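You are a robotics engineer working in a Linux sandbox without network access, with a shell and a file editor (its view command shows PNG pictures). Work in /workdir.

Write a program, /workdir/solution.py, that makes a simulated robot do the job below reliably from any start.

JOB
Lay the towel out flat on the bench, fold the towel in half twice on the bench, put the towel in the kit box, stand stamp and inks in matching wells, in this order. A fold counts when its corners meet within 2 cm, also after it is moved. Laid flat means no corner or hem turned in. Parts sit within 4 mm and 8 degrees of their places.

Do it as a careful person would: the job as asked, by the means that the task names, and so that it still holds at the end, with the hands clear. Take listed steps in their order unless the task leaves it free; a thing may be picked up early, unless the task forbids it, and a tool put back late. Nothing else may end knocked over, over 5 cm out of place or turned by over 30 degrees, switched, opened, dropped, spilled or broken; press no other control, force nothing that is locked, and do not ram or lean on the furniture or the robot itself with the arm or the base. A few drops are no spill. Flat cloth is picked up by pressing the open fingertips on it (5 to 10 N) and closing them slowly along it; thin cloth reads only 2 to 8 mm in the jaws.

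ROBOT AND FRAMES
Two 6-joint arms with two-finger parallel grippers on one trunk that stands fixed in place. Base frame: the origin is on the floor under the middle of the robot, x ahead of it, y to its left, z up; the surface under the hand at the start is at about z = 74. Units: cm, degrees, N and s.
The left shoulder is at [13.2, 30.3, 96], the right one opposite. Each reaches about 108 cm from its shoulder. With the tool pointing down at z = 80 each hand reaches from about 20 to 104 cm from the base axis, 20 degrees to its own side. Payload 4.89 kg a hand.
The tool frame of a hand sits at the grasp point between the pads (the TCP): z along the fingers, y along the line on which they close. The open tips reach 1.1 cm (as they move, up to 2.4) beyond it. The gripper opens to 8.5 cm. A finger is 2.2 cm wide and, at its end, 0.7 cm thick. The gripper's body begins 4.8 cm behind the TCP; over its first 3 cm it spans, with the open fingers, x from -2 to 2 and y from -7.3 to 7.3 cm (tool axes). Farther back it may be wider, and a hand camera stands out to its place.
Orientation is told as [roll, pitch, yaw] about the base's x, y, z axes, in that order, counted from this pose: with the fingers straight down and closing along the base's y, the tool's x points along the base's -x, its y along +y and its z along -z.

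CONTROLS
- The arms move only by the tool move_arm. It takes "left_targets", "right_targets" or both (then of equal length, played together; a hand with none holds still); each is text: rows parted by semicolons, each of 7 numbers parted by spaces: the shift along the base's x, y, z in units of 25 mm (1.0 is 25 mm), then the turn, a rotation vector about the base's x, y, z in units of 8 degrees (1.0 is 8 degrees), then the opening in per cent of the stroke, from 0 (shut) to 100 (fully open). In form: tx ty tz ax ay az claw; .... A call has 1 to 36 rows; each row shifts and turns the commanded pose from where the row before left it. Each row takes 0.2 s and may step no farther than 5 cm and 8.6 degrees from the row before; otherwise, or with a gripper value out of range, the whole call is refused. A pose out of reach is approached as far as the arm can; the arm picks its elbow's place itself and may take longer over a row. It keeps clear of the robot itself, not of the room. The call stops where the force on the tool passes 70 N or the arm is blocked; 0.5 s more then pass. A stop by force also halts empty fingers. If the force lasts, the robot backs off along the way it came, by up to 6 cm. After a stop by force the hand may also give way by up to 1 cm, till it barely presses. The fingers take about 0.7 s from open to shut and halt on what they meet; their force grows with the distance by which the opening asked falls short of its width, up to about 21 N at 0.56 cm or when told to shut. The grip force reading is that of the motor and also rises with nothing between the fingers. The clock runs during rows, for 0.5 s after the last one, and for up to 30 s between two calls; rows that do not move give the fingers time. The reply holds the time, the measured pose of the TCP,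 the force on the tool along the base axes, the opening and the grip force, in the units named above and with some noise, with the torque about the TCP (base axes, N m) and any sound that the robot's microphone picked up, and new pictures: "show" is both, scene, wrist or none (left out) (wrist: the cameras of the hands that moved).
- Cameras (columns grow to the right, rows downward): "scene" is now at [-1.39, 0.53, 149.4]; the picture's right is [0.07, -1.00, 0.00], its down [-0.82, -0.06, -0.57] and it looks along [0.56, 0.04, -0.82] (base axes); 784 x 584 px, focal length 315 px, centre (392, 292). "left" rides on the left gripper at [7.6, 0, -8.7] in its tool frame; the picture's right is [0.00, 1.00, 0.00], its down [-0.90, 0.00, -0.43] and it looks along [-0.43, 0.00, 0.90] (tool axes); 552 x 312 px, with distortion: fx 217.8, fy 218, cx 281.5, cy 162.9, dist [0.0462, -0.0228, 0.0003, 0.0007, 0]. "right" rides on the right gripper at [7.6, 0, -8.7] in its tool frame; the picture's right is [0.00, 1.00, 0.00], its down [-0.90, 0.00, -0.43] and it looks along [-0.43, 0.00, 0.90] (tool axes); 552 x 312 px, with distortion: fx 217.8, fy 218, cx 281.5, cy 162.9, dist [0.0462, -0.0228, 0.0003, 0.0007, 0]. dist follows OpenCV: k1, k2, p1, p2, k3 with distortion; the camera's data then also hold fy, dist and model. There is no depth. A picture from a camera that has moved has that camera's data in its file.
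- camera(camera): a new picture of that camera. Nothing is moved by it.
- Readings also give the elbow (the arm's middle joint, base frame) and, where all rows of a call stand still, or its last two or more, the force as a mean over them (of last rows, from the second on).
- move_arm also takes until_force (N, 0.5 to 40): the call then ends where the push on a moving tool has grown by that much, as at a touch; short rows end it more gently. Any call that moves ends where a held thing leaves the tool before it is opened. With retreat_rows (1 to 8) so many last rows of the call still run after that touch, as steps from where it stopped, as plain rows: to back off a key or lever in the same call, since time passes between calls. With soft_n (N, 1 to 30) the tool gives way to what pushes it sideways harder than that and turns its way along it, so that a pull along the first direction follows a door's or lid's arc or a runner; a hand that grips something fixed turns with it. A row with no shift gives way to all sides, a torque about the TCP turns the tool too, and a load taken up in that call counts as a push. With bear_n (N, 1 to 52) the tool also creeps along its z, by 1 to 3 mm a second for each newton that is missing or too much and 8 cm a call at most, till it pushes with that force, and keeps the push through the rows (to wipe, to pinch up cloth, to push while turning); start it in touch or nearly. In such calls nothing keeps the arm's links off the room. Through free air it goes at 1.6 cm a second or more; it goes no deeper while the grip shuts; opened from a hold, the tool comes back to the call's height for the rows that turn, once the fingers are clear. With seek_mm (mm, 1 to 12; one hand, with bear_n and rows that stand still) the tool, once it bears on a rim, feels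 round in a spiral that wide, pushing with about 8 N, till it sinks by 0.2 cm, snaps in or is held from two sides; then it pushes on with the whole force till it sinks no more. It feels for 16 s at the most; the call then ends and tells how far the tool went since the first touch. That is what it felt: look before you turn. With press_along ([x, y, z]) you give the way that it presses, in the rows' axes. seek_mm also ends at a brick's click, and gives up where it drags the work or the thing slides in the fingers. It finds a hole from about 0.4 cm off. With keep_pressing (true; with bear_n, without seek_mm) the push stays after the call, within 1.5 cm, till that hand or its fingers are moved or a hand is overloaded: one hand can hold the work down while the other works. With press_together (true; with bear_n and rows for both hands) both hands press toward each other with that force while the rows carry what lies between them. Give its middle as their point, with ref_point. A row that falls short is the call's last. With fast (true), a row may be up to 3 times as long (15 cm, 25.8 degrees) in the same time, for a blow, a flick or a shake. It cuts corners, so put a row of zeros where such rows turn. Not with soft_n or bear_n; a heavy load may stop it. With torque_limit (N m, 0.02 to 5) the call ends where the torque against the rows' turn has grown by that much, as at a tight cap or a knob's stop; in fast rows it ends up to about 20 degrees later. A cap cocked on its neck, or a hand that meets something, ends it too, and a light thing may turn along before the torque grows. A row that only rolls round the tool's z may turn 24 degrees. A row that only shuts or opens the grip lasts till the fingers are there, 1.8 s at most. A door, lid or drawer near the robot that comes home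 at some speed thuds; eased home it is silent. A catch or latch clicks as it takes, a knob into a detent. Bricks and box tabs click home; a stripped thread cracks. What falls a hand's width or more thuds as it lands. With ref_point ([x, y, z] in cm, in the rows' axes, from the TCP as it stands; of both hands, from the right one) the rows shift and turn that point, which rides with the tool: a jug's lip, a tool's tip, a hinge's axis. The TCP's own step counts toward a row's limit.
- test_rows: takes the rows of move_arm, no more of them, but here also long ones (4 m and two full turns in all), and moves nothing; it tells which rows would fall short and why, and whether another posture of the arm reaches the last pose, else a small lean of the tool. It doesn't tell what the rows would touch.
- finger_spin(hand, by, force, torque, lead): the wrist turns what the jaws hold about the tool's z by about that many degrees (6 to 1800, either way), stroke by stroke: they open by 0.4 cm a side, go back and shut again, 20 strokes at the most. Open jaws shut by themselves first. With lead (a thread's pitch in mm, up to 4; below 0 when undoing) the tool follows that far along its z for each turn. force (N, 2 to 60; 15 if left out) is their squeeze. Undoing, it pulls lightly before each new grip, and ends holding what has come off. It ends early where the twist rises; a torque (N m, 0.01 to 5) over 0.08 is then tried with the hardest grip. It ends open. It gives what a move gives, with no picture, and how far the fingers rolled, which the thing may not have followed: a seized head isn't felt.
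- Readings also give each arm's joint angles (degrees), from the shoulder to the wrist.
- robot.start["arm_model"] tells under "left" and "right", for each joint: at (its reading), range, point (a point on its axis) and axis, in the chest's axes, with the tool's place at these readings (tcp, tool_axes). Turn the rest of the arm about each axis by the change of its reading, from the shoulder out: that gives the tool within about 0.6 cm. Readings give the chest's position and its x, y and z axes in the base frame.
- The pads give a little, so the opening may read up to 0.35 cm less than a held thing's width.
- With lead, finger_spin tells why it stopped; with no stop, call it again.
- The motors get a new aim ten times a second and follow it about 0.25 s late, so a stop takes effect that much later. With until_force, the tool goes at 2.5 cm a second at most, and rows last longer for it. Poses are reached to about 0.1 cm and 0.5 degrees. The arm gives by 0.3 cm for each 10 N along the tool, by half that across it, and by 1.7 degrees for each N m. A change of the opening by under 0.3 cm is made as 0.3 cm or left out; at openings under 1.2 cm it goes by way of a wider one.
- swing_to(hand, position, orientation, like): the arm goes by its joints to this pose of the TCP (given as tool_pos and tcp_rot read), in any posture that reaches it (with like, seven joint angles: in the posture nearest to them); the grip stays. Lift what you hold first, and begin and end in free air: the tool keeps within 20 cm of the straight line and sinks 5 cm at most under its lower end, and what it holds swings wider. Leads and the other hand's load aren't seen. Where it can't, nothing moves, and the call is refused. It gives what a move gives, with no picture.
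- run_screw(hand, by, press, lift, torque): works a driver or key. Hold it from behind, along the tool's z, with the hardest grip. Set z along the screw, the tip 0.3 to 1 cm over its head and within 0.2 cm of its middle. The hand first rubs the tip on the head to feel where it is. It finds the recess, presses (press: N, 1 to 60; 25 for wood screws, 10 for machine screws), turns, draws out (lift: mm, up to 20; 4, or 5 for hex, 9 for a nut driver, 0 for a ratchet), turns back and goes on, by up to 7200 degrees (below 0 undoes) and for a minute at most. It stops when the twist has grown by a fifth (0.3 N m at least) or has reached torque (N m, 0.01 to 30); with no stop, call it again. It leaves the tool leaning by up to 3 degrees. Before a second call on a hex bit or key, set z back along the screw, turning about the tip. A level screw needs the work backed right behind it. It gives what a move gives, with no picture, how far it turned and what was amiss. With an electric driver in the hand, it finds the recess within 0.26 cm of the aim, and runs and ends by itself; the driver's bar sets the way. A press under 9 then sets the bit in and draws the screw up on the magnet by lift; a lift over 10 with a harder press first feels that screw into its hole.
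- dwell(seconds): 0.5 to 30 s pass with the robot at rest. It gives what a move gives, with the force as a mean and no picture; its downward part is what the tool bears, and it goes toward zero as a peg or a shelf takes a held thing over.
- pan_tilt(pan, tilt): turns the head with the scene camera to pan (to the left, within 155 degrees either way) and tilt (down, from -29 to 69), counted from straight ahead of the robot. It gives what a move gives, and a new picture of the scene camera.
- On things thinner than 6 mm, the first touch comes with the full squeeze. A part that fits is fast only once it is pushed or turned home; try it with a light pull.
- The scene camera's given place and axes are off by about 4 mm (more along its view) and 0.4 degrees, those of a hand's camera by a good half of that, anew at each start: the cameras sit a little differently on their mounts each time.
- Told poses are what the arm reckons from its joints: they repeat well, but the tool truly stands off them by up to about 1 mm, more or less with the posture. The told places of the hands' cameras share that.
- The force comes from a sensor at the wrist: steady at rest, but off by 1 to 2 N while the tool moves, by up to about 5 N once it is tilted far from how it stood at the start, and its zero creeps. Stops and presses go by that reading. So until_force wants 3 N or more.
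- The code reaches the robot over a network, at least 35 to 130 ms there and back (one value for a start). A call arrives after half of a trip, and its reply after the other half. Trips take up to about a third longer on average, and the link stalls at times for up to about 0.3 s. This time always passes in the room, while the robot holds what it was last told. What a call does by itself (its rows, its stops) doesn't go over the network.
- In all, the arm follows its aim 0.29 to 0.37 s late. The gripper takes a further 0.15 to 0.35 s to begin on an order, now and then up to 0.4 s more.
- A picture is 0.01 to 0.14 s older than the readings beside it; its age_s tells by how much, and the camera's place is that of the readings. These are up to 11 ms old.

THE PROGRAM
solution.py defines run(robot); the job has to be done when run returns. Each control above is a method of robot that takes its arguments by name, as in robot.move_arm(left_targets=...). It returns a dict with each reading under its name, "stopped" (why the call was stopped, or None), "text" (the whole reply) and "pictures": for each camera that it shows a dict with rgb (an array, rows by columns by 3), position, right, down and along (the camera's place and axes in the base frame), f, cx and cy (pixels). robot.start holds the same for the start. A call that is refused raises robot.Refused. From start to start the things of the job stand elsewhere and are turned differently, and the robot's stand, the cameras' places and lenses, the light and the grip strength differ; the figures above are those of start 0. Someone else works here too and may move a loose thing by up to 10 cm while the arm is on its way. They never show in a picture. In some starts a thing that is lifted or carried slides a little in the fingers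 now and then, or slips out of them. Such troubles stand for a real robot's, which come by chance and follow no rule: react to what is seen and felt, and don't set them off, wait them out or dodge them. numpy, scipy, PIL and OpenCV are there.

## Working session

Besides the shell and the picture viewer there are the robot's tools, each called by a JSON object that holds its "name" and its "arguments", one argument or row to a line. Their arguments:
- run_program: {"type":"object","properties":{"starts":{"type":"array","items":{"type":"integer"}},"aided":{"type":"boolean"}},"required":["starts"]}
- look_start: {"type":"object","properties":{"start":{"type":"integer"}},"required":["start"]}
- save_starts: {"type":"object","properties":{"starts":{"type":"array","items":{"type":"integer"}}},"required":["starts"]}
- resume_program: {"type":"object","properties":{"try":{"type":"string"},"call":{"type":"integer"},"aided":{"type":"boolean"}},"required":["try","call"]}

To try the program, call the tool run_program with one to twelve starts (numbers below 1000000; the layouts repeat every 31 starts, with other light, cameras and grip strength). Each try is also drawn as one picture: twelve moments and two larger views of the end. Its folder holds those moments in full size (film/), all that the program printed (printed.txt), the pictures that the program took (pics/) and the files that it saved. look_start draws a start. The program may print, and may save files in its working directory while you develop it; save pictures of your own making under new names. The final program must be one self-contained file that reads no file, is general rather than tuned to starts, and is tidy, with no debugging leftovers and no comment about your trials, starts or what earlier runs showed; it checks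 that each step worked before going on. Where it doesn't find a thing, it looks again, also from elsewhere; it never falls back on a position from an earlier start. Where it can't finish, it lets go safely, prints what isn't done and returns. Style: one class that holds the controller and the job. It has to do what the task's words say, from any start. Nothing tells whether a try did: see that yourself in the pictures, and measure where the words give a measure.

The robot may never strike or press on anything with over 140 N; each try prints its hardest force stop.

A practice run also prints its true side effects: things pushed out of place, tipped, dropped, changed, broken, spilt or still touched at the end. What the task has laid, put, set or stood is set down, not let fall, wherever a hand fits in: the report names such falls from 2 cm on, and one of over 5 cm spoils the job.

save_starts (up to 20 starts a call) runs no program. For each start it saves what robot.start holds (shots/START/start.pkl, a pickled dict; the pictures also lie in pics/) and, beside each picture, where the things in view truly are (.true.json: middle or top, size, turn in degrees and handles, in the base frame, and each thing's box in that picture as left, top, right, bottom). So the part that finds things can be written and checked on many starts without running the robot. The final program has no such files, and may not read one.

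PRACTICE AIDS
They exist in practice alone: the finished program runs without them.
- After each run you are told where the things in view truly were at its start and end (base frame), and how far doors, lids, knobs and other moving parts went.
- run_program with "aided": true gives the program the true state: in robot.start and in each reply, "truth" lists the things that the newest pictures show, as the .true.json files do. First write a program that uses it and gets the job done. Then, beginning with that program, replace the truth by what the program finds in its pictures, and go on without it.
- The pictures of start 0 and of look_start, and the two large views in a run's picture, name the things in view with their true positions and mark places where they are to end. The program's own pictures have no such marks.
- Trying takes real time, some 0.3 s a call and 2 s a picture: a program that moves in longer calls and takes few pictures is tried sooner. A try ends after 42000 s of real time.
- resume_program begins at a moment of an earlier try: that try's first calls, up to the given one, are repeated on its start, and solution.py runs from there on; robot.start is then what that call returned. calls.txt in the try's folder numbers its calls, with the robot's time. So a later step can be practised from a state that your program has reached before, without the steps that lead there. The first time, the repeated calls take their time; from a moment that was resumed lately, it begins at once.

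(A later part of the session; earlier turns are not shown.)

View /workdir/runs/044_start7/film.png

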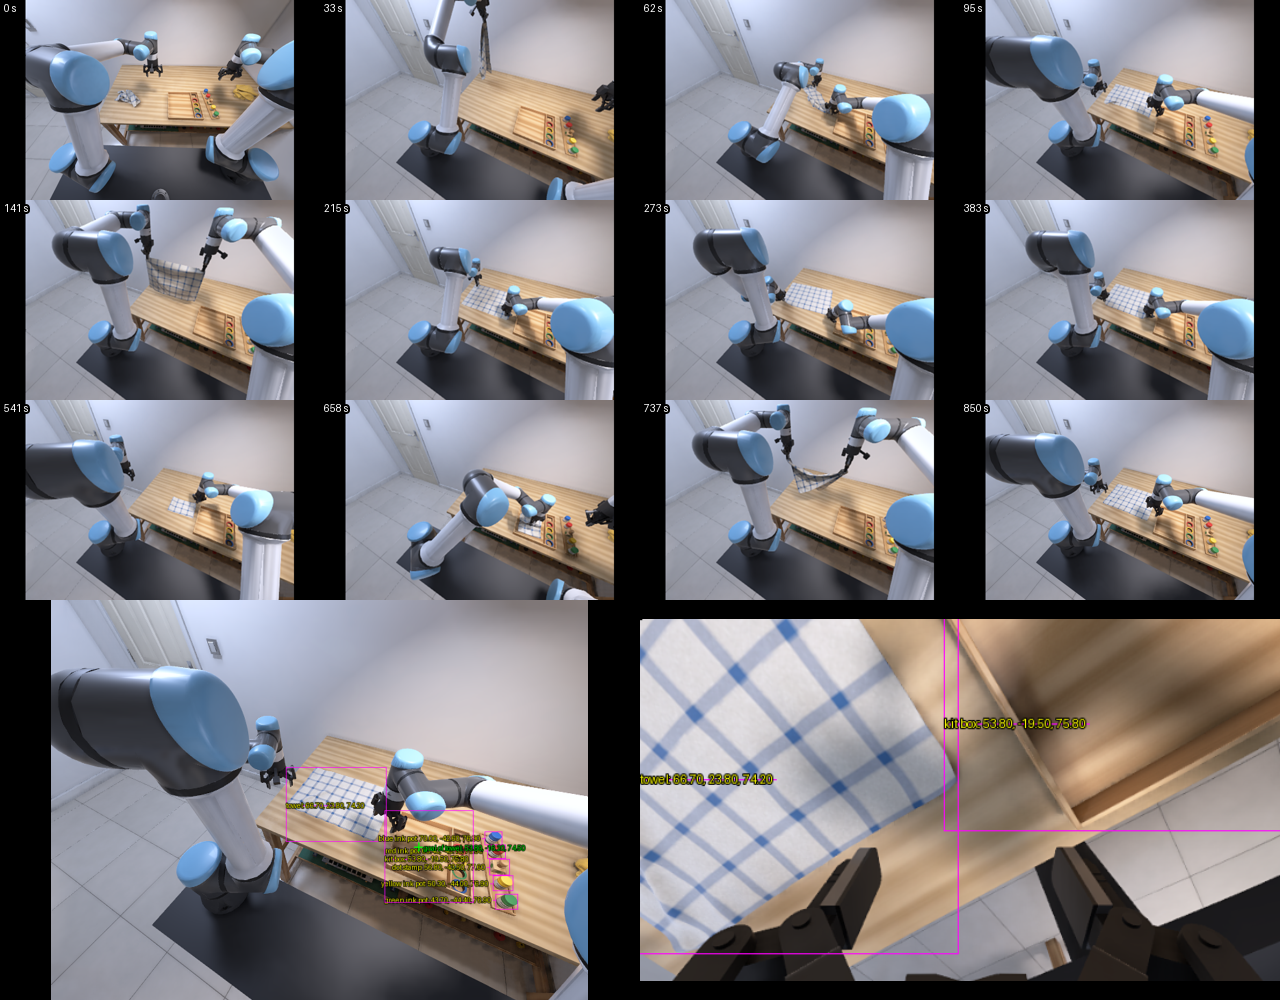

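```bash
cd /workdir && cat > dev/f2.py <<'E'
# fold 2: pinch pose, lay pose, gaps
import sys,glob,re
for pre in sys.argv[1:]:
  for run in sorted(glob.glob('runs/'+pre+'*'),key=lambda r:int(r.split('start')[1])):
    L=open(run+'/log.txt').read().split('\n')
    for i,l in enumerate(L):
        if not l.startswith('>> GAP f2.hold'): continue
        g=lambda m:max(float(x) for x in re.findall(r'(?<= )\d+\.\d(?= )',m.split('[')[0]))
        pin=[m for m in L[:i] if 'pinch/lift' in m][-1]; lay=[m for m in L[:i] if '/carry' in m][-1]
        nxt=[m for m in L[i:i+70] if m.startswith('>> GAP f2.')]
        P=lambda m:re.search(r' ([lr]\[[^\]]*\]).* w([\d.]+)',m).groups()
        print(run[5:8],run[14:],l.split()[3],*P(pin),P(lay)[0],[g(m) for m in nxt])
E
python3 dev/f2.py 040 041 042 043 044; grep -n -A12 'def crosswise_plans' tmp/src_040/60_fold.py | tail -8
```

```text
040 0 149 l[84.7,-18.2,76.9,-0.6,32.4,2.7] 1.12 l[84.4,20.2,75.8,-0.6,-0.5,-35.1] [24.4, 24.4, 24.4, 24.4]
040 1 126 l[65.9,34.8,76.7,2.2,0.1,-3.1] 0.3 l[67.9,-3.4,75.8,2.4,-1.3,27.9] [7.4, 4.6, 4.6, 4.6]
040 3 151 l[63.4,48.0,76.8,-0.4,0.4,-3.4] 0.31 l[63.1,10.0,75.8,-0.3,0.5,35.2] [5.6, 1.8, 1.9, 2.0]
040 7 134 l[62.4,40.5,76.7,-0.6,0.2,-2.9] 0.31 l[63.3,1.8,75.8,-0.8,0.1,28.4] [8.5, 5.0, 4.5, 4.8]
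040 12 142 l[77.4,39.3,76.6,-5.7,-0.3,-3.4] 0.41 l[73.3,1.2,75.8,-5.5,3.5,34.9] [7.7, 4.6, 4.3, 4.3]
040 16 164 l[85.7,23.7,76.7,3.6,0.3,-3.2] 0.32 l[88.5,-14.6,75.9,3.1,34.6,10.1] [10.8, 10.6, 9.8, 9.7]
040 26 165 l[81.4,48.3,76.6,-9.4,-0.4,-2.7] 0.29 l[75.5,10.6,75.9,-9.4,5.7,34.4] [7.1, 1.7, 1.5, 1.5]
043 3 158 l[58.3,44.9,76.7,7.1,0.3,-3.4] 0.45 l[63.4,7.3,75.8,7.0,-3.4,27.7] [7.7, 5.9, 5.9, 1.4]
043 7 156 l[60.2,39.9,76.7,2.7,0.6,-3.3] 0.74 l[62.4,1.5,75.9,2.6,-0.9,27.8] [5.7, 2.6, 2.1, 2.0]
043 12 162 l[71.3,44.6,76.7,-3.8,-0.1,-3.0] 0.32 l[68.8,6.9,75.8,-4.3,2.4,35.3] [7.1, 1.8, 1.8, 1.8]
043 17 173 l[78.4,8.8,76.7,-6.6,0.4,3.2] 0.29 l[83.3,46.9,75.7,-6.5,-3.6,-34.9] [11.0, 10.3, 10.3, 10.3]
044 0 143 r[81.0,17.4,75.2,1.2,20.1,-2.7] 0.95 r[81.4,-20.7,75.9,1.6,-0.7,35.2] [25.9, 26.0, 25.6, 25.9]
044 3 361 l[67.2,42.8,75.1,-6.8,-0.6,-3.1] 0.28 l[62.4,4.9,75.7,-7.0,1.6,10.1] [8.8, 2.9]
044 7 205 l[62.4,41.1,75.3,2.5,0.5,-3.3] 0.27 l[64.1,2.4,75.9,2.2,-1.0,28.2] [6.1, 2.0, 2.0, 1.5]
044 12 266 l[76.9,39.6,75.2,-4.6,-0.0,-3.0] 0.41 l[74.1,1.8,75.9,-4.6,3.0,34.8] [6.3, 2.5, 2.3, 1.7]
044 16 193 l[87.8,19.5,75.2,-2.7,-0.2,-3.4] 0.32 l[86.0,-18.6,75.9,-3.3,37.1,8.3] [9.9, 7.7, 2.9, 2.9]
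044 22 399 l[87.2,-18.0,75.4,-3.5,38.1,0.8] 0.36 l[88.5,19.4,75.9,-3.6,-2.2,-35.1] [9.1, 6.4, 4.2, 3.6]
71-            moving, stack = corners[hems][end], corners[hems][OTHER[end]]
72-            out = self.unit(ends[end] - ends[OTHER[end]])
73-            grip = self.edge_grip(hand, ends[end], out, bite, 2 * LAYER)
74-            if grip is None:
75-                continue
76-            middle = stack.point - (self.gap(moving.point, ends[end]) - 0.2) * stack.ahead
77-            goal = middle + (bite - 0.4) * out
78-            last = self.laying_pose(hand, goal, BENCH_Z + 1.8, grip.pose[3], -out)
```

```bash
cd /workdir && cat > dev/st.py <<'E'
# stack by layer at every call in a range: st.py run:a:b
import sys,re; sys.path.insert(0,'dev'); from t5 import *
for spec in sys.argv[1:]:
    run,a,b=spec.split(':'); run='runs/'+run; a=int(a); b=int(b)
    R={r[0]:r for r in recs(run)}; L=open(run+'/log.txt').read().split('\n'); T=lambda n:R[n][3]['towel']; KK=lambda n:np.array(T(n)['own_corners'])
    last=lambda tag:[int(m.split()[3]) for m in L if m.startswith('>> GAP '+tag) and int(m.split()[3])<=b][-1]
    p,q=last('f1.pin'),last('f2.pin'); m1=np.argsort(np.linalg.norm(KK(last('f1.rel'))-KK(p),axis=1))[2:]; m2=np.argsort(np.linalg.norm(KK(last('f2.rel'))-KK(q),axis=1))[2:]
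    m1=np.argsort(KK(last('f1.hold'))[:,2])[2:]
    order=sorted(range(4),key=lambda k:(3-(k in m1)) if k in m2 else (k in m1)); old=None; print(spec,order)
    for l in L:
        m=re.match(r'(\d+) t\d+ r\d+ (\S*)',l)
        if not m or not a<=int(m[1])<=b: continue
        n=int(m[1]); K=KK(n)[order]; d=np.array(T(n)['centre'])-K[0]; u=d[:2]/np.linalg.norm(d[:2])
        D=(K-K[0])@np.array([[*u,0],[-u[1],u[0],0],[0,0,1]]).T
        s=' '.join('%4.1f,%4.1f,%3.1f'%tuple(k) for k in D[1:])+' top %.1f'%(T(n)['top_z']-74)
        if s!=old: print(n,m[2][-22:].ljust(22),s)
        old=s
E
python3 dev/st.py 044_start7:205:256 044_start12:266:316 044_start3:365:398
```

```text
044_start7:205:256 [3, 0, 1, 2]
205 fold_crosswise         -0.2, 0.7,0.9  2.5,-1.0,3.3  4.9,-1.7,3.1 top 4.7
206 swise/release/set_jaws -0.1, 0.6,0.9  2.1,-0.9,2.5  4.2,-1.8,3.0 top 4.4
207 fold_crosswise/release -0.3, 0.6,0.6  1.2,-0.2,1.6  0.8, 0.3,1.8 top 2.1
213 scoop/scoop_at/play    -0.3, 0.6,0.5  1.2,-0.2,1.5  0.8, 0.3,1.7 top 2.1
214 scoop/scoop_at/play    -0.3, 0.6,0.5  1.2,-0.2,1.5  0.7, 0.2,1.7 top 2.1
219 scoop/scoop_at/play    -0.1, 0.6,0.3  0.5,-0.3,1.4  0.5, 0.4,1.1 top 2.1
220 scoop/scoop_at/play    -0.1, 0.6,0.2  0.4,-0.2,1.3  0.4, 0.5,1.0 top 2.1
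221 scoop/scoop_at/play    -0.1, 0.6,0.2  0.4,-0.3,1.2  0.3, 0.4,1.0 top 2.1
230 _edge/pinch/touch_down -0.1, 0.6,0.2  0.4,-0.3,1.2  0.3, 0.4,1.0 top 2.2
231 take_edge/pinch/stroke -0.1, 0.6,0.2  0.3,-0.2,1.2  0.4, 0.5,1.0 top 2.9
232 take_edge/pinch/lift   -0.2, 0.6,0.2  0.4,-0.3,1.2  0.5, 0.3,1.0 top 4.3
235 ox_towel/draw_in/carry -0.2, 0.6,0.3  0.6,-0.4,1.4  1.1,-1.4,0.9 top 4.2
236 ox_towel/draw_in/carry -0.2, 0.6,0.2  0.7,-0.4,1.4  1.1,-1.4,0.9 top 4.3
237 box_towel/draw_in      -0.2, 0.6,0.2  0.7,-0.4,1.4  1.2,-1.4,0.9 top 4.3
238 ox_towel/draw_in/carry  0.1, 0.1,0.4  1.2,-1.0,1.4  1.4,-1.9,1.0 top 4.7
241 aw_in/release/set_jaws  0.1, 0.1,0.4  1.2,-1.0,1.4  1.4,-1.9,1.0 top 4.4
242 _towel/draw_in/release  0.1, 0.1,0.4  1.2,-1.0,1.4  1.4,-1.9,1.0 top 2.5
248 scoop/scoop_at/play     0.1, 0.1,0.4  1.2,-0.9,1.4  1.7,-2.0,1.0 top 2.5
249 scoop/scoop_at/play     0.1, 0.1,0.4  1.2,-0.9,1.4  1.8,-2.1,1.0 top 2.6
044_start12:266:316 [0, 3, 2, 1]
266 fold_crosswise          1.0, 0.1,0.5  3.6,-2.5,2.5  4.8,-2.6,3.1 top 4.1
267 swise/release/set_jaws  0.8, 0.2,0.4  1.2,-1.4,3.1  1.9,-1.2,2.6 top 4.2
268 fold_crosswise/release  0.8, 0.2,0.3  0.3,-0.2,2.5  1.3,-0.7,1.7 top 3.6
272 scoop_at/hover/travel   0.8, 0.2,0.2  0.3,-0.1,2.4  1.4,-0.7,1.7 top 3.0
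273 scoop/scoop_at/play     0.8, 0.2,0.2  0.3,-0.1,2.3  1.4,-0.7,1.7 top 3.0
274 scoop/scoop_at/play     0.8, 0.2,0.2  0.6,-0.2,2.6  1.4,-0.8,1.7 top 3.3
275 scoop/scoop_at/play     0.9, 0.3,0.2  0.2,-0.1,2.4  1.1,-0.9,1.6 top 3.6
276 scoop/scoop_at/play     0.7, 0.2,0.2  0.0,-0.1,2.3  1.0,-1.0,1.6 top 3.2
280 scoop/scoop_at/play     0.2, 0.3,0.2 -0.4, 0.0,1.7  0.7,-0.9,1.1 top 3.2
281 scoop/scoop_at/play     0.2, 0.3,0.2 -0.5, 0.1,1.6  0.7,-0.9,1.1 top 3.2
282 scoop/scoop_at/play     0.2, 0.3,0.2 -0.5, 0.1,1.6  0.7,-0.9,1.0 top 3.2
292 _edge/pinch/touch_down  0.2, 0.3,0.2 -0.5, 0.1,1.6  0.7,-0.9,1.0 top 3.4
293 take_edge/pinch/stroke  0.2, 0.2,0.2 -0.4, 0.1,1.6  0.7,-0.9,1.1 top 3.5
294 take_edge/pinch/lift    0.2, 0.3,0.2 -0.4, 0.1,1.6  0.7,-0.9,1.1 top 4.2
297 ox_towel/draw_in/carry  0.3, 0.3,0.2 -0.3, 0.1,1.6  0.9,-1.1,1.1 top 4.8
299 ox_towel/draw_in/carry  1.0,-0.1,0.0  0.8,-0.1,1.2  1.9,-1.5,0.6 top 5.1
301 box_towel/draw_in       1.0,-0.1,0.0  0.8,-0.2,1.2  1.9,-1.5,0.6 top 5.1
302 aw_in/release/set_jaws  1.0,-0.1,0.0  0.8,-0.2,1.2  1.8,-1.5,0.6 top 4.6
303 _towel/draw_in/release  1.0,-0.1,0.0  0.8,-0.2,1.2  1.8,-1.5,0.6 top 3.4
308 scoop/scoop_at/play     1.0,-0.1,0.0  0.8,-0.2,1.2  1.9,-1.5,0.6 top 3.4
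044_start3:365:398 [0, 3, 2, 1]
365 release/shake_off/lift  1.7,-1.3,-0.1 -1.0,-0.3,-0.1  0.0,-0.9,0.9 top 3.3
375 take_edge/pinch/stroke  1.6,-1.3,-0.1 -1.1,-0.2,-0.1 -0.1,-0.9,0.9 top 3.2
376 take_edge/pinch/lift    1.7,-1.3,-0.1 -1.1,-0.1,-0.1 -0.1,-0.8,0.9 top 4.1
378 ox_towel/draw_in/carry  1.7,-1.2,-0.1 -0.6,-1.1,-0.1  0.5,-1.9,0.9 top 4.2
379 ox_towel/draw_in/carry  1.7,-1.2,-0.1 -0.5,-1.1,-0.1  0.5,-2.0,0.9 top 4.2
381 ox_towel/draw_in/carry  0.8,-2.0,-0.4  0.2,-1.6,-0.4  1.2,-2.9,0.3 top 4.7
384 aw_in/release/set_jaws  0.8,-2.0,-0.4  0.3,-1.6,-0.4  1.2,-2.9,0.3 top 4.2
385 _towel/draw_in/release  0.8,-2.0,-0.4  0.3,-1.6,-0.4  1.2,-2.9,0.3 top 3.0
390 scoop/scoop_at/play     0.8,-2.0,-0.4  0.3,-1.6,-0.4  1.3,-3.1,0.3 top 2.9
391 scoop/scoop_at/play     0.8,-2.0,-0.4  0.3,-1.6,-0.4  1.4,-3.1,0.3 top 2.9
392 scoop/scoop_at/play     0.8,-2.0,-0.3  0.4,-1.6,-0.3  1.5,-3.1,0.4 top 3.0
```

```bash
cd /workdir && python3 - <<'E'
import glob,re
for run in sorted(glob.glob('runs/0*')):
    try: L=open(run+'/log.txt').read().split('\n')
    except: continue
    if int(run[5:8])>=40: continue
    for i,l in enumerate(L):
        if l.startswith('>> GAP f2.pin'):
            g=lambda m:max(float(x) for x in re.findall(r'(?<= )\d+\.\d(?= )',m.split('[')[0]))
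            nx=[]
            for m in L[i+1:]:
                if m.startswith('>> GAP'):
                    if not m.split()[2].startswith('f2') or 'pin' in m: break
                    nx.append(g(m))
            print(run[5:8],run[14:],l.split()[3],g(l),L[i+1][5:].replace(' ',''),nx[:1],nx[1:2],nx[-1:])
E
for v in 016 029 031 035 038; do grep -h -A3 'edge_grip(' tmp/src_$v/60_fold.py | grep 'edge_grip' | tail -n +2 | head -2; done
```

```text
031 1 179 2.4 ('l',0.72,4.5,3) [2.4] [2.6] [2.6]
031 11 316 1.1 ('r',0.49,4.5,11) [1.0] [] [1.0]
031 11 328 1.3 ('r',0.34,5.2,10) [1.0] [] [1.0]
031 11 468 1.7 ('l',0.72,4.5,3) [11.9] [11.9] [11.9]
031 16 334 3.1 ('l',0.38,4.5,3) [3.3] [] [3.3]
031 16 344 3.0 ('l',0.38,5.2,3) [3.1] [] [3.1]
031 16 355 2.7 ('r',0.35,4.1,36) [] [] []
031 16 431 7.6 ('l',0.29,4.5,18) [7.5] [] [7.5]
031 16 441 7.5 ('l',0.29,5.2,3) [7.5] [] [7.5]
031 16 451 7.5 ('l',0.38,4.1,16) [] [] []
031 2 271 3.8 ('r',0.24,4.5,11) [3.8] [] [3.8]
031 2 285 4.1 ('r',0.28,5.2,10) [3.2] [] [3.2]
031 2 297 3.9 ('r',0.36,4.1,11) [] [] []
031 2 442 1.5 ('r',0.4,4.5,20) [1.3] [] [1.3]
031 2 454 1.4 ('r',0.36,5.2,16) [1.4] [] [1.4]
031 2 466 1.4 ('r',0.76,4.1,16) [5.8] [5.8] [5.8]
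031 22 172 0.6 ('r',0.39,4.5,20) [0.5] [] [0.5]
031 22 184 0.8 ('r',0.36,5.2,18) [0.3] [] [0.3]
031 22 434 1.3 ('r',0.28,4.5,20) [1.4] [] [1.4]
031 22 446 1.1 ('r',0.28,5.2,18) [1.2] [] [1.2]
031 22 458 1.2 ('r',0.28,4.1,18) [] [] []
031 8 158 3.1 ('l',0.61,4.5,3) [2.8] [2.7] [2.7]
034 16 115 1.1 ('r',0.93,4.8,34) [9.0] [2.4] [2.4]
034 16 362 1.1 ('l',0.61,4.8,2) [5.5] [1.9] [1.9]
034 17 475 4.8 ('l',0.31,4.8,2) [6.4] [4.8] [4.7]
034 22 93 1.5 ('r',1.04,4.8,24) [23.9] [25.7] [26.9]
034 29 509 2.8 ('l',0.36,4.8,2) [7.3] [2.2] [1.5]
034 4 325 5.2 ('l',0.32,4.8,2) [7.7] [5.6] [5.8]
034 7 297 3.3 ('l',0.35,4.8,2) [3.3] [2.7] [2.6]
034 9 207 2.4 ('l',0.68,4.8,2) [5.7] [5.8] [5.0]
034 9 443 2.4 ('l',0.36,4.8,2) [8.7] [6.4] [3.1]
038 0 327 3.4 ('r',0.4,4.8,14) [10.0] [4.9] [4.8]
038 1 176 2.2 ('l',0.42,4.8,2) [6.0] [3.8] [3.6]
038 17 240 2.9 ('l',0.73,4.8,2) [9.7] [3.7] [2.7]
038 22 135 2.8 ('l',0.36,4.8,2) [7.5] [5.0] [2.7]
038 22 297 3.2 ('l',0.53,4.8,18) [7.9] [1.3] [1.6]
038 29 217 6.3 ('r',0.4,4.8,2) [7.0] [7.0] [7.2]
038 4 149 4.8 ('l',0.28,4.8,2) [6.0] [4.6] [5.9]
038 9 130 3.3 ('l',0.44,4.8,2) [5.8] [3.1] [2.8]
            grip = self.edge_grip(hand, ends[end], out, bite, 2 * LAYER)
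        grips = [self.edge_grip(hand, placing[:2] + PAD_LONG / 2 * out, out, bite, layers * LAYER)
            grip = self.edge_grip(hand, ends[end], out, bite, 2 * LAYER)
        grips = [self.edge_grip(hand, placing[:2] + PAD_LONG / 2 * out, out, bite, 4 * LAYER)
            grip = self.edge_grip(hand, ends[end], out, bite, 2 * LAYER)
        grips = [self.edge_grip(hand, placing[:2] + PAD_LONG / 2 * out, out, bite, 4 * LAYER)
```

```bash
cd /workdir && for v in 029 031 035 038 039; do echo "=== $v"; cat tmp/src_$v/5*.py | grep -A1 '    def ' | grep -v '^--' | grep -i -B1 'brush\|stretch\|smooth\|comb\|iron\|flap\|wipe' | grep -v '^--' | cut -c5-130; done
```

```text
=== 029
    """The most upright level stance, turned much as the hand is now; or None."""
def iron(self, corners):
=== 031
    """The most upright stance, turned much as the hand is now; or None."""
def iron(self, corners, strokes, inset=1.7):
=== 035
    """The most upright stance that leaves the wrist free to turn both ways; or None."""
def iron(self, corners, strokes, inset=1.7):
=== 038
        return {hand: self.at(self.on_site(ahead, aside + SIDE[hand] * span / 2), BENCH_Z + z,
def smooth_out(self, shape, tolerance):
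    """Brush out turned edges while that helps.  Gives the outline, and whether it is flat."""
    self.travel({hand: self.raised(stand.pose, height) for hand, stand in stands.items()},
def brush(self, flaws, thickness, swing=0):
=== 039
        return {hand: self.at(self.on_site(ahead, aside + SIDE[hand] * span / 2), BENCH_Z + z,
def smooth_out(self, shape, tolerance):
def scoop_at(self, stands, flaws, layers, passes):
    """Feel the cloth's height, then go for each flap's free edge from ever nearer its crease."""
```

```bash
cd /workdir && cat tmp/src_035/5*.py | grep -A22 'def iron'; cat > dev/sc.py <<'E'
# scoop outcomes at corners: state before -> after
import sys,glob,re,numpy as np
rows=[]
for pre in sys.argv[1:]:
  for run in sorted(glob.glob('runs/'+pre+'*')):
    prev=None
    for l in open(run+'/log.txt'):
        if l.startswith('>> CORN scan'):
            c=eval(l.split()[4])
            if prev:
                for i in range(4):
                    if prev[i][3]>1.15: rows.append((i in(1,2),prev[i][3],run[6:8]+'/'+run[14:],l.split()[3],prev[i],c[i]))
            prev=c
        elif l.startswith('>> pinch'): prev=None
for r in sorted(rows): print('N' if r[0] else 'F',r[2],r[3],str(r[4]).replace(' ',''),'>',str(r[5]).replace(' ',''),'OK' if r[5][3]<1.15 else '')
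E
python3 dev/sc.py 041 042 043 044
```

```text
    def iron(self, corners, strokes, inset=1.7):
        """Pin the cloth with one finger, and sweep it out to the corner with the other."""
        for name in strokes:
            poses, ways = {}, {}
            for hand, corner in corners.items():
                way = getattr(corner, name)
                middle = corner.point - inset * corner.out + (inset - 3.7) * way
                pose = self.stance(hand, middle, way, 7.4)
                if pose is not None:
                    poses[hand] = pose - [*3.0 * way, 0, 0, *self.roll_over(-HOVER, 1.2) * way]
                    ways[hand] = way
            if poses:
                self.touch_down(poses, dict.fromkeys(poses, 1.2))
                self.stroke(ways, 7.2, 5, (1, 8, 6), -HOVER)
                self.lift(poses, 9)

    def slide(self, shape, by):
        """Draw the whole towel over the bench, pressing on it near its leading edge."""
        way = self.unit(by)
        edge = max(shape.outline, key=lambda point: self.unit(point - shape.centre) @ way) - 4 * way
        for hand in sorted(HANDS, key=lambda hand: self.gap(edge, self.arms[hand].base)):
            out = self.leftward(self.unit(edge - self.arms[hand].base[:2]))
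            pose = self.stance(hand, edge, out, 2.0)
F 43/9 131 [1.3,0.5,0.1,1.2] > [1.3,0.5,0.1,1.2] 
F 44/7 96 [0.5,1.2,0.0,1.2] > [1.0,1.5,0.0,1.3] 
F 44/9 170 [1.7,1.6,0.0,1.3] > [1.6,1.5,0.0,1.3] 
F 44/16 116 [1.2,1.2,1.6,1.4] > [0.8,1.1,1.5,1.1] OK
F 44/29 103 [1.0,1.2,1.5,1.4] > [0.8,0.9,1.4,1.1] OK
F 44/9 125 [0.7,0.9,0.9,1.4] > [0.7,0.8,0.8,1.4] 
F 43/22 200 [0.9,1.1,0.6,1.5] > [1.0,1.1,0.6,1.5] 
F 43/26 152 [1.3,0.1,0.4,1.5] > [1.3,0.2,0.4,1.5] 
F 43/4 144 [1.7,1.9,0.5,1.5] > [1.6,1.9,0.5,1.5] 
F 43/29 106 [2.1,1.8,0.0,1.7] > [2.2,1.8,0.0,1.7] 
F 44/12 151 [1.9,0.6,0.2,1.7] > [1.5,0.6,0.0,1.5] 
F 44/9 222 [1.2,1.1,0.5,1.7] > [1.2,1.1,0.3,2.1] 
F 43/9 131 [1.5,1.9,0.0,1.8] > [1.4,1.9,0.0,1.8] 
F 43/1 207 [2.2,1.0,0.6,1.9] > [1.9,0.6,0.6,1.2] 
F 43/22 190 [1.1,1.4,0.8,1.9] > [0.9,1.1,0.6,1.5] 
F 44/1 290 [1.7,1.9,0.0,1.9] > [1.7,1.7,0.0,1.7] 
F 44/22 95 [0.7,3.4,0.3,1.9] > [0.3,1.1,1.4,0.9] OK
F 44/9 299 [1.2,1.2,0.0,2.1] > [1.2,1.2,0.0,2.1] 
F 43/29 106 [1.9,2.3,1.8,2.4] > [1.5,1.8,1.8,2.2] 
F 44/29 194 [2.6,2.5,0.0,2.5] > [2.6,2.4,0.0,2.2] 
F 44/16 346 [3.4,2.1,0.0,2.7] > [3.5,2.1,0.0,2.8] 
F 43/16 117 [3.3,3.5,0.0,3.0] > [3.5,3.7,0.0,3.0] 
F 43/4 132 [2.4,2.8,1.7,3.0] > [1.7,1.9,0.5,1.5] 
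F 44/1 178 [3.2,3.7,0.1,3.1] > [3.6,4.4,0.1,3.3] 
F 43/16 98 [3.5,4.0,0.0,3.2] > [3.3,3.5,0.0,3.0] 
F 44/29 103 [3.6,3.0,0.0,3.3] > [3.6,3.8,0.1,2.9] 
N 44/1 178 [0.0,1.3,0.6,1.3] > [0.1,1.3,0.5,1.4] 
N 44/1 290 [0.2,1.3,0.6,1.3] > [0.2,1.2,0.5,1.3] 
N 43/16 117 [1.8,1.4,0.0,1.4] > [1.8,1.4,0.0,1.3] 
N 43/16 98 [1.8,1.4,0.0,1.4] > [1.8,1.4,0.0,1.4] 
N 43/9 131 [1.6,0.7,1.9,1.5] > [1.6,0.6,1.9,1.5] 
N 44/9 354 [1.0,0.9,0.8,1.5] > [1.0,0.9,0.8,1.6] 
N 43/17 82 [0.9,2.4,0.9,1.6] > [0.4,1.9,0.5,1.1] OK
N 44/16 346 [0.7,1.5,1.3,1.7] > [0.7,1.5,1.3,1.6] 
N 44/9 170 [1.4,1.4,0.6,2.0] > [1.4,1.4,0.6,2.1] 
N 44/9 344 [1.3,1.3,1.2,2.0] > [1.0,0.9,0.8,1.5] 
N 44/29 236 [3.0,2.5,0.6,2.2] > [3.0,2.4,1.0,2.2] 
N 44/1 246 [2.9,3.4,1.3,2.7] > [2.1,2.2,2.3,2.5] 
N 44/29 152 [4.4,2.8,0.9,2.9] > [2.6,1.6,2.4,2.4] 
N 44/1 233 [3.7,4.1,0.7,3.2] > [2.9,3.4,1.3,2.7] 
N 44/1 133 [4.8,3.9,0.1,3.4] > [4.8,4.0,0.1,3.4] 
```

```bash
cd /workdir && grep -a -c 'iron' runs/03[0-7]*/log.txt | grep -v ':0' | tr '\n' ' ' | sed 's/runs\///g; s/\/log.txt//g'; echo; python3 - <<'E'
import glob,re,sys
sys.path.insert(0,'dev'); from t5 import *
n=0
for run in sorted(glob.glob('runs/03[0-5]*')):
    L=open(run+'/log.txt').read().split('\n'); prev=None; k=0; o=[]
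    for l in L:
        if l.startswith('>> SEEN'):
            a=re.findall(r'\[([^\]]*)\]',l)
            if len(a)<4 or float(l.split()[4])<93: prev=None; continue
            m=np.array(a[1].split(),float)
            if prev is not None and k: o+=['%s%.1f>%.1f'%('FNNF'[i],prev[i],m[i]) for i in range(4) if prev[i]>1.15]
            prev=m; k=0
        elif 'iron/stroke' in l: k+=1
        elif l.startswith('>> pinch'): prev=None
    if o: print(run[5:8],run[14:],*o)
E
cat tmp/src_035/5*.py | grep -B8 -A6 'self.iron(' | head -60; grep HOVER tmp/src_035/00_head.py
```

```text
030_start1:35 030_start11:35 030_start16:30 030_start22:44 030_start5:107 030_start8:35 031_start1:28 031_start11:70 031_start16:70 031_start2:82 031_start22:59 031_start5:97 031_start8:28 034_start0:76 034_start12:12 034_start15:57 034_start16:33 034_start17:41 034_start22:39 034_start29:23 034_start3:156 034_start4:20 034_start7:55 034_start9:56 
030 16 N1.3>0.2
030 5 F1.9>0.7 N1.9>0.8 N1.6>0.1 N1.5>0.8
031 11 F2.1>0.8 N3.0>2.8 N2.8>0.6 F2.4>0.8 N1.4>0.4
031 16 N1.8>0.7 F1.4>0.9
031 2 F1.4>1.2 N1.2>0.8 F1.2>0.7 F1.2>0.7
031 22 F2.3>2.1 F2.1>0.4 N2.5>1.0
031 5 N1.5>0.6 F1.2>1.0 F2.0>0.7 N1.5>0.6 N1.3>0.1 N1.2>0.5
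031 8 N1.8>0.5
034 0 F3.3>2.3 F1.5>0.7 N1.7>1.2 N1.2>1.3 F1.8>0.9 N1.3>0.3 F1.8>1.6 F1.6>1.3
034 15 F1.3>0.3 N3.8>2.3 F2.6>2.3 N2.3>0.5 F2.3>1.9 N3.4>1.8 F2.5>1.2
034 16 F1.7>1.3
034 17 N1.2>0.5 F1.7>2.3 F2.3>0.4
034 22 F1.7>1.3
034 29 N2.1>1.1 F2.0>1.0
034 3 F2.4>2.1 N1.3>0.9 N1.6>0.8 F2.0>2.2 F2.1>2.2 N1.2>0.7 F2.1>2.1 F2.1>2.3 F2.0>2.0 F2.0>2.1 F2.0>1.9 F1.9>2.2 F2.2>2.1 N1.2>1.0 F2.1>1.3 F2.3>2.2
034 4 F1.2>1.1
034 7 F1.7>1.5 F1.5>1.5 N1.2>1.3 N1.3>0.8
034 9 F1.4>1.2 F1.2>1.1
                    return shape
                if sides < 9 and not ready and np.hypot(*astray) > 1.5 and steps[-1:] != ["slide"]:
                    steps.append("slide")
                    self.slide(shape, astray)
                elif sides < 2.5 - ironed and corners < 4.5 and ironed < 2:
                    strokes = ("aside", "ahead") if steps[-1:] == ["iron"] else ("out",)
                    steps.append("iron")
                    for pair in self.corners_of(shape).values():
                        self.iron({hand: tip for hand, tip in pair.items()
                                   if tip.missing > 0.55 or sides > 0.9}, strokes)
                else:
                    steps.append("hang")
                    areas.append(shape.area)
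                    stuck = len(areas) > 3 and max(areas[-3:]) < 1.03 * max(areas[:-3])
                    grips = None if stuck else self.best_pair(shape, laid)
HOVER = 0.12                    # of a smoothing finger over the cloth, so as not to drag it
```

```bash
cd /workdir && cat > tmp/ir.py <<'E'
import glob,re,sys
sys.path.insert(0,'dev'); from t5 import *
from scipy.optimize import least_squares
from itertools import combinations
I=np.array([[0,0],[47.3,0],[47.3,34.4],[0,34.4]]); W=np.sign(I.mean(0)-I)/2**.5
def inward(K):
    def f(d):
        P=I+W*d[:,None]; return [np.linalg.norm(P[a]-P[b])-np.linalg.norm(K[a,:2]-K[b,:2]) for a,b in combinations(range(4),2)]
    return least_squares(f,np.zeros(4)).x
rows=[]
for run in sorted(glob.glob('runs/03[1-4]*')):
    L=open(run+'/log.txt').read().split('\n'); R={r[0]:r for r in recs(run)}; KK=lambda n:np.array(R[n][3]['towel']['own_corners'])
    for l in L:
        if 'lay_flat/iron/stroke' in l:
            n=int(l.split()[0])
            if n+1 not in R or R[n][3]['towel']['lies_open']<.93: continue
            for h,p in re.findall(r' ([lr])\[([^\]]*)\]',l):
                p=np.array(p.split(','),float); A,B=KK(n-3),KK(n+1); i=np.linalg.norm(B-p[:3],axis=1).argmin(); a,b=inward(A)[i],inward(B)[i]
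                if a>1.7: rows.append(('D' if 25<p[3]%90<65 else 's',round(a,1),round(A[i,2]-74.1,1),round(b,1),round(B[i,2]-74.1,1),i,run[6:8]+'/'+run[14:]))
print(' | '.join('%s %.1f z%.1f>%.1f z%.1f c%d %s'%r for r in sorted(rows)))
E
python3 tmp/ir.py
```

```text
D 1.7 z0.8>0.5 z0.0 c0 31/5 | D 1.7 z1.5>1.1 z1.1 c3 31/2 | D 1.8 z0.0>0.3 z0.0 c1 31/2 | D 1.8 z0.0>1.0 z0.0 c0 34/7 | D 1.8 z0.0>1.7 z0.2 c0 31/16 | D 1.8 z0.1>2.4 z8.4 c3 34/16 | D 1.9 z0.0>1.0 z0.0 c1 34/29 | D 1.9 z0.0>1.4 z0.0 c1 31/2 | D 1.9 z1.6>1.6 z1.9 c3 34/22 | D 2.0 z0.0>0.1 z0.0 c0 34/15 | D 2.0 z0.8>0.9 z0.5 c3 31/5 | D 2.1 z0.0>1.6 z0.3 c1 34/15 | D 2.1 z0.0>1.8 z0.0 c1 31/5 | D 2.1 z0.3>2.3 z0.0 c3 34/4 | D 2.1 z0.9>1.0 z1.4 c3 31/16 | D 2.1 z1.2>1.1 z1.0 c2 34/0 | D 2.2 z0.0>1.8 z0.0 c3 34/9 | D 2.2 z0.8>0.7 z0.8 c1 34/16 | D 2.2 z1.2>0.5 z1.4 c3 34/29 | D 2.3 z0.7>0.3 z0.2 c3 34/0 | D 2.3 z1.5>0.7 z1.1 c2 34/15 | D 2.4 z0.0>0.1 z0.0 c1 31/1 | D 2.4 z0.0>2.1 z0.0 c2 34/7 | D 2.5 z0.0>2.4 z0.0 c1 34/0 | D 2.5 z1.3>1.5 z1.5 c2 34/3 | D 2.6 z0.0>1.3 z0.0 c3 34/17 | D 2.6 z0.0>2.3 z0.0 c3 34/0 | D 2.6 z0.0>2.6 z0.0 c3 31/16 | D 2.6 z1.2>1.8 z1.3 c3 34/9 | D 2.7 z1.2>3.8 z10.2 c1 34/7 | D 2.7 z1.3>2.1 z2.5 c3 34/15 | D 2.8 z0.0>1.7 z0.0 c2 34/0 | D 2.9 z1.3>0.8 z0.9 c1 34/22 | D 3.1 z0.9>1.7 z0.5 c1 31/5 | D 3.2 z0.0>2.3 z0.0 c1 31/22 | D 3.2 z0.0>3.4 z0.0 c1 34/3 | D 3.3 z0.0>4.1 z7.4 c1 34/3 | D 3.3 z2.0>0.5 z1.0 c3 31/22 | D 3.4 z0.0>2.0 z0.0 c3 34/0 | D 3.4 z0.0>3.6 z0.0 c1 34/3 | D 3.4 z0.0>4.1 z7.3 c1 34/3 | D 3.4 z0.0>4.1 z7.4 c1 34/3 | D 3.4 z1.3>1.9 z0.9 c2 31/5 | D 3.5 z0.0>2.9 z0.0 c1 34/15 | D 3.5 z0.0>4.2 z7.3 c1 34/3 | D 3.6 z0.0>3.4 z0.0 c1 34/3 | D 3.6 z0.0>3.7 z0.0 c1 34/3 | D 3.7 z0.0>4.2 z7.3 c1 34/3 | D 3.7 z1.0>2.4 z0.8 c1 34/7 | D 3.7 z1.5>1.1 z1.3 c3 34/3 | D 3.7 z2.1>2.2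 z0.5 c1 31/5 | D 4.6 z0.5>4.8 z0.2 c1 34/0 | D 5.4 z1.0>2.8 z2.1 c3 31/16 | D 6.5 z1.5>3.9 z1.6 c3 34/15 | D 7.1 z0.0>2.9 z7.6 c1 34/0 | D 7.6 z0.1>3.4 z1.3 c3 34/15 | D 8.0 z1.8>6.2 z1.7 c1 31/11 | s 1.7 z1.6>1.7 z1.6 c3 34/3 | s 1.7 z1.9>1.0 z1.3 c3 34/22 | s 1.8 z0.0>1.7 z0.0 c1 31/5 | s 1.8 z0.0>1.8 z0.0 c3 34/9 | s 1.8 z0.0>2.1 z0.0 c3 34/9 | s 1.8 z0.9>2.0 z1.0 c2 31/5 | s 2.0 z0.0>2.1 z0.0 c3 34/0 | s 2.0 z1.0>2.0 z0.9 c2 31/5 | s 2.1 z0.0>2.1 z0.0 c3 34/0 | s 2.1 z0.0>2.6 z0.0 c2 34/7 | s 2.1 z0.5>1.6 z0.4 c1 31/5 | s 2.2 z0.4>0.7 z0.9 c1 31/22 | s 2.2 z0.8>2.2 z0.8 c1 34/7 | s 2.3 z0.0>1.7 z0.1 c1 34/15 | s 2.3 z0.8>2.2 z0.8 c1 34/7 | s 2.4 z0.0>2.5 z0.0 c1 34/0 | s 2.5 z2.0>2.5 z2.0 c3 31/16 | s 2.6 z0.0>2.6 z0.0 c2 34/7 | s 2.6 z1.6>0.5 z1.0 c1 31/8 | s 2.9 z0.0>2.9 z0.0 c1 34/3 | s 2.9 z2.1>2.5 z2.0 c3 31/16 | s 3.2 z0.0>3.1 z0.0 c1 34/3 | s 3.3 z0.0>3.4 z0.0 c1 34/3 | s 3.4 z0.0>4.3 z7.2 c1 34/3 | s 3.8 z0.0>4.0 z0.0 c1 34/3 | s 4.0 z0.0>4.1 z0.0 c1 34/3 | s 4.3 z1.7>1.5 z2.6 c3 34/15 | s 6.2 z1.7>0.9 z0.0 c1 31/11
```

```bash
cd /workdir && sed -n '/into the box/,$p' tmp/src_035/60_fold.py | head -60; echo ......; sed -n '/def lay_in\|def stow\|def carry_in/,$p' tmp/src_043/60_fold.py | head -5; diff <(sed -n '/into the box/,$p' tmp/src_038/60_fold.py) <(sed -n '/into the box/,$p' tmp/src_043/60_fold.py) | head -50
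```

```text
    # ------------------------------------------------------------------ into the box

    def box_towel(self, heading, tolerance):
        """Slide the towel behind the box, then draw it by its crease over the wall into the bay.

        It never hangs free, so its layers stay as they are.
        """
        bites = CREASE_BITES
        for _ in range(8):
            self.find_box()
            placing = self.placing(self.inspect(PAD_LONG, PAD_SHORT, tolerance), heading)
            ready, heading = self.ready_placing(placing[2]), placing[2]
            plan = self.plan_entry(placing, bites[0])
            if plan is None or self.gap(placing, ready) > 2.5 or abs(heading - ready[2]) > 7:
                heading = self.shove(self.route(placing, ready))
            elif self.take_edge(plan.grip, 0.14):
                return self.draw_in(plan, tolerance)
            else:
                bites = np.roll(bites, -1)
        raise RuntimeError("the towel could not be brought to the box")

    def placing(self, shape, heading):
        """Middle (x, y) and heading of the folded towel, which heads roughly this way."""
        corners = self.box_round(shape).corners
        sides = np.roll(corners, -1, axis=0) - corners
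        turns = [self.wrap(self.heading(way) - heading) for way in sides - np.roll(sides, 2, axis=0)]
        return np.append(corners.mean(axis=0), heading + min(turns, key=abs))

    def ready_placing(self, heading):
        """Where the towel has to lie, crease toward the box, for a hand to draw it in."""
        away = self.box.along * np.sign(self.box.along @ self.box.bay)
        heading += self.wrap(self.heading(-away) - heading)
        for gap, aside in product((7.5, 8.5, 6.5, 5.0, 3.5), (0, -2, 2, -4, 4)):
            middle = self.box.bay + (BOX_HALF + gap + PAD_LONG / 2) * away + aside * self.box.across
            if all(self.plan_entry(np.append(middle + error * away, heading), 2.0)
                   for error in (0.5, -0.5)):
                return np.append(middle, heading)
        raise RuntimeError("no hand reaches behind the box")

    def plan_entry(self, placing, bite):
        """A grip on the crease, and the pose in which it is laid in the bay; or None."""
        out = self.toward(placing[2])
        inward = self.box.along * np.sign(self.box.along @ out)
        goal = self.box.bay + (PAD_LONG / 2 - bite + 0.2) * inward
        grips = [self.edge_grip(hand, placing[:2] + PAD_LONG / 2 * out, out, bite, 4 * LAYER)
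                 for hand in HANDS]
        plans = []
        for grip, slope in product(filter(None, grips), (25, 15, 5, -5)):
            yaw = grip.pose[3] + self.wrap(self.heading(inward) - placing[2])
            last = self.at(goal, TRAY_Z + 1.5, yaw, -slope * inward)
            if self.workable(grip.hand, last, 1.6):
                plans.append(SimpleNamespace(grip=grip, last=last, inward=inward,
                                             cost=3 * np.hypot(*grip.pose[4:6]) - slope))
        return min(plans, key=lambda plan: plan.cost, default=None)

    def route(self, start, goal):
        """Placings that lead the folded towel to a goal, round whatever stands in between."""
        def cost(route):
            ahead = self.toward(route[:, 2]).T
            rim = route[:, None, :2] + RIM * [PAD_LONG, PAD_SHORT] @ np.stack(
......
4,9c4,5
<         """Slide the towel behind the box, then draw it by its crease over the wall into the bay.
< 
<         It never hangs free, so its layers stay as they are.
<         """
<         bites = CREASE_BITES
<         for _ in range(8):
---
>         """Take the folded towel by its crease, which lies roughly this way, and lay it in the bay."""
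>         for bite in CREASE_BITES:
11,16c7,11
<             placing = self.placing(self.inspect(PAD_LONG, PAD_SHORT, tolerance), heading)
<             ready, heading = self.ready_placing(placing[2]), placing[2]
<             plan = self.plan_entry(placing, bites[0])
<             if plan is None or self.gap(placing, ready) > 2.5 or abs(heading - ready[2]) > 7:
<                 heading = self.shove(self.route(placing, ready))
<             elif self.take_edge(plan.grip, 0.14):
---
>             corners = self.box_round(self.inspect(PAD_LONG, PAD_SHORT, tolerance)).corners
>             middle = corners.mean(axis=0)
>             crease = max((corners + np.roll(corners, 1, axis=0)) / 2, key=self.toward(heading).dot)
>             plan = self.plan_entry(crease, self.unit(crease - middle), bite)
>             if plan and self.take_edge(plan.grip, 0.5):
18,27c13
<             else:
<                 bites = np.roll(bites, -1)
<         raise RuntimeError("the towel could not be brought to the box")
< 
<     def placing(self, shape, heading):
<         """Middle (x, y) and heading of the folded towel, which heads roughly this way."""
<         corners = self.box_round(shape).corners
<         sides = np.roll(corners, -1, axis=0) - corners
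<         turns = [self.wrap(self.heading(way) - heading) for way in sides - np.roll(sides, 2, axis=0)]
<         return np.append(corners.mean(axis=0), heading + min(turns, key=abs))
---
>         raise RuntimeError("the folded towel could not be picked up")
29,40c15
<     def ready_placing(self, heading):
<         """Where the towel has to lie, crease toward the box, for a hand to draw it in."""
<         away = self.box.along * np.sign(self.box.along @ self.box.bay)
<         heading += self.wrap(self.heading(-away) - heading)
<         for gap, aside in product((7.5, 8.5, 6.5, 5.0, 3.5), (0, -2, 2, -4, 4)):
<             middle = self.box.bay + (BOX_HALF + gap + PAD_LONG / 2) * away + aside * self.box.across
<             if all(self.plan_entry(np.append(middle + error * away, heading), 2.0)
<                    for error in (0.5, -0.5)):
<                 return np.append(middle, heading)
<         raise RuntimeError("no hand reaches behind the box")
< 
<     def plan_entry(self, placing, bite):
---
```

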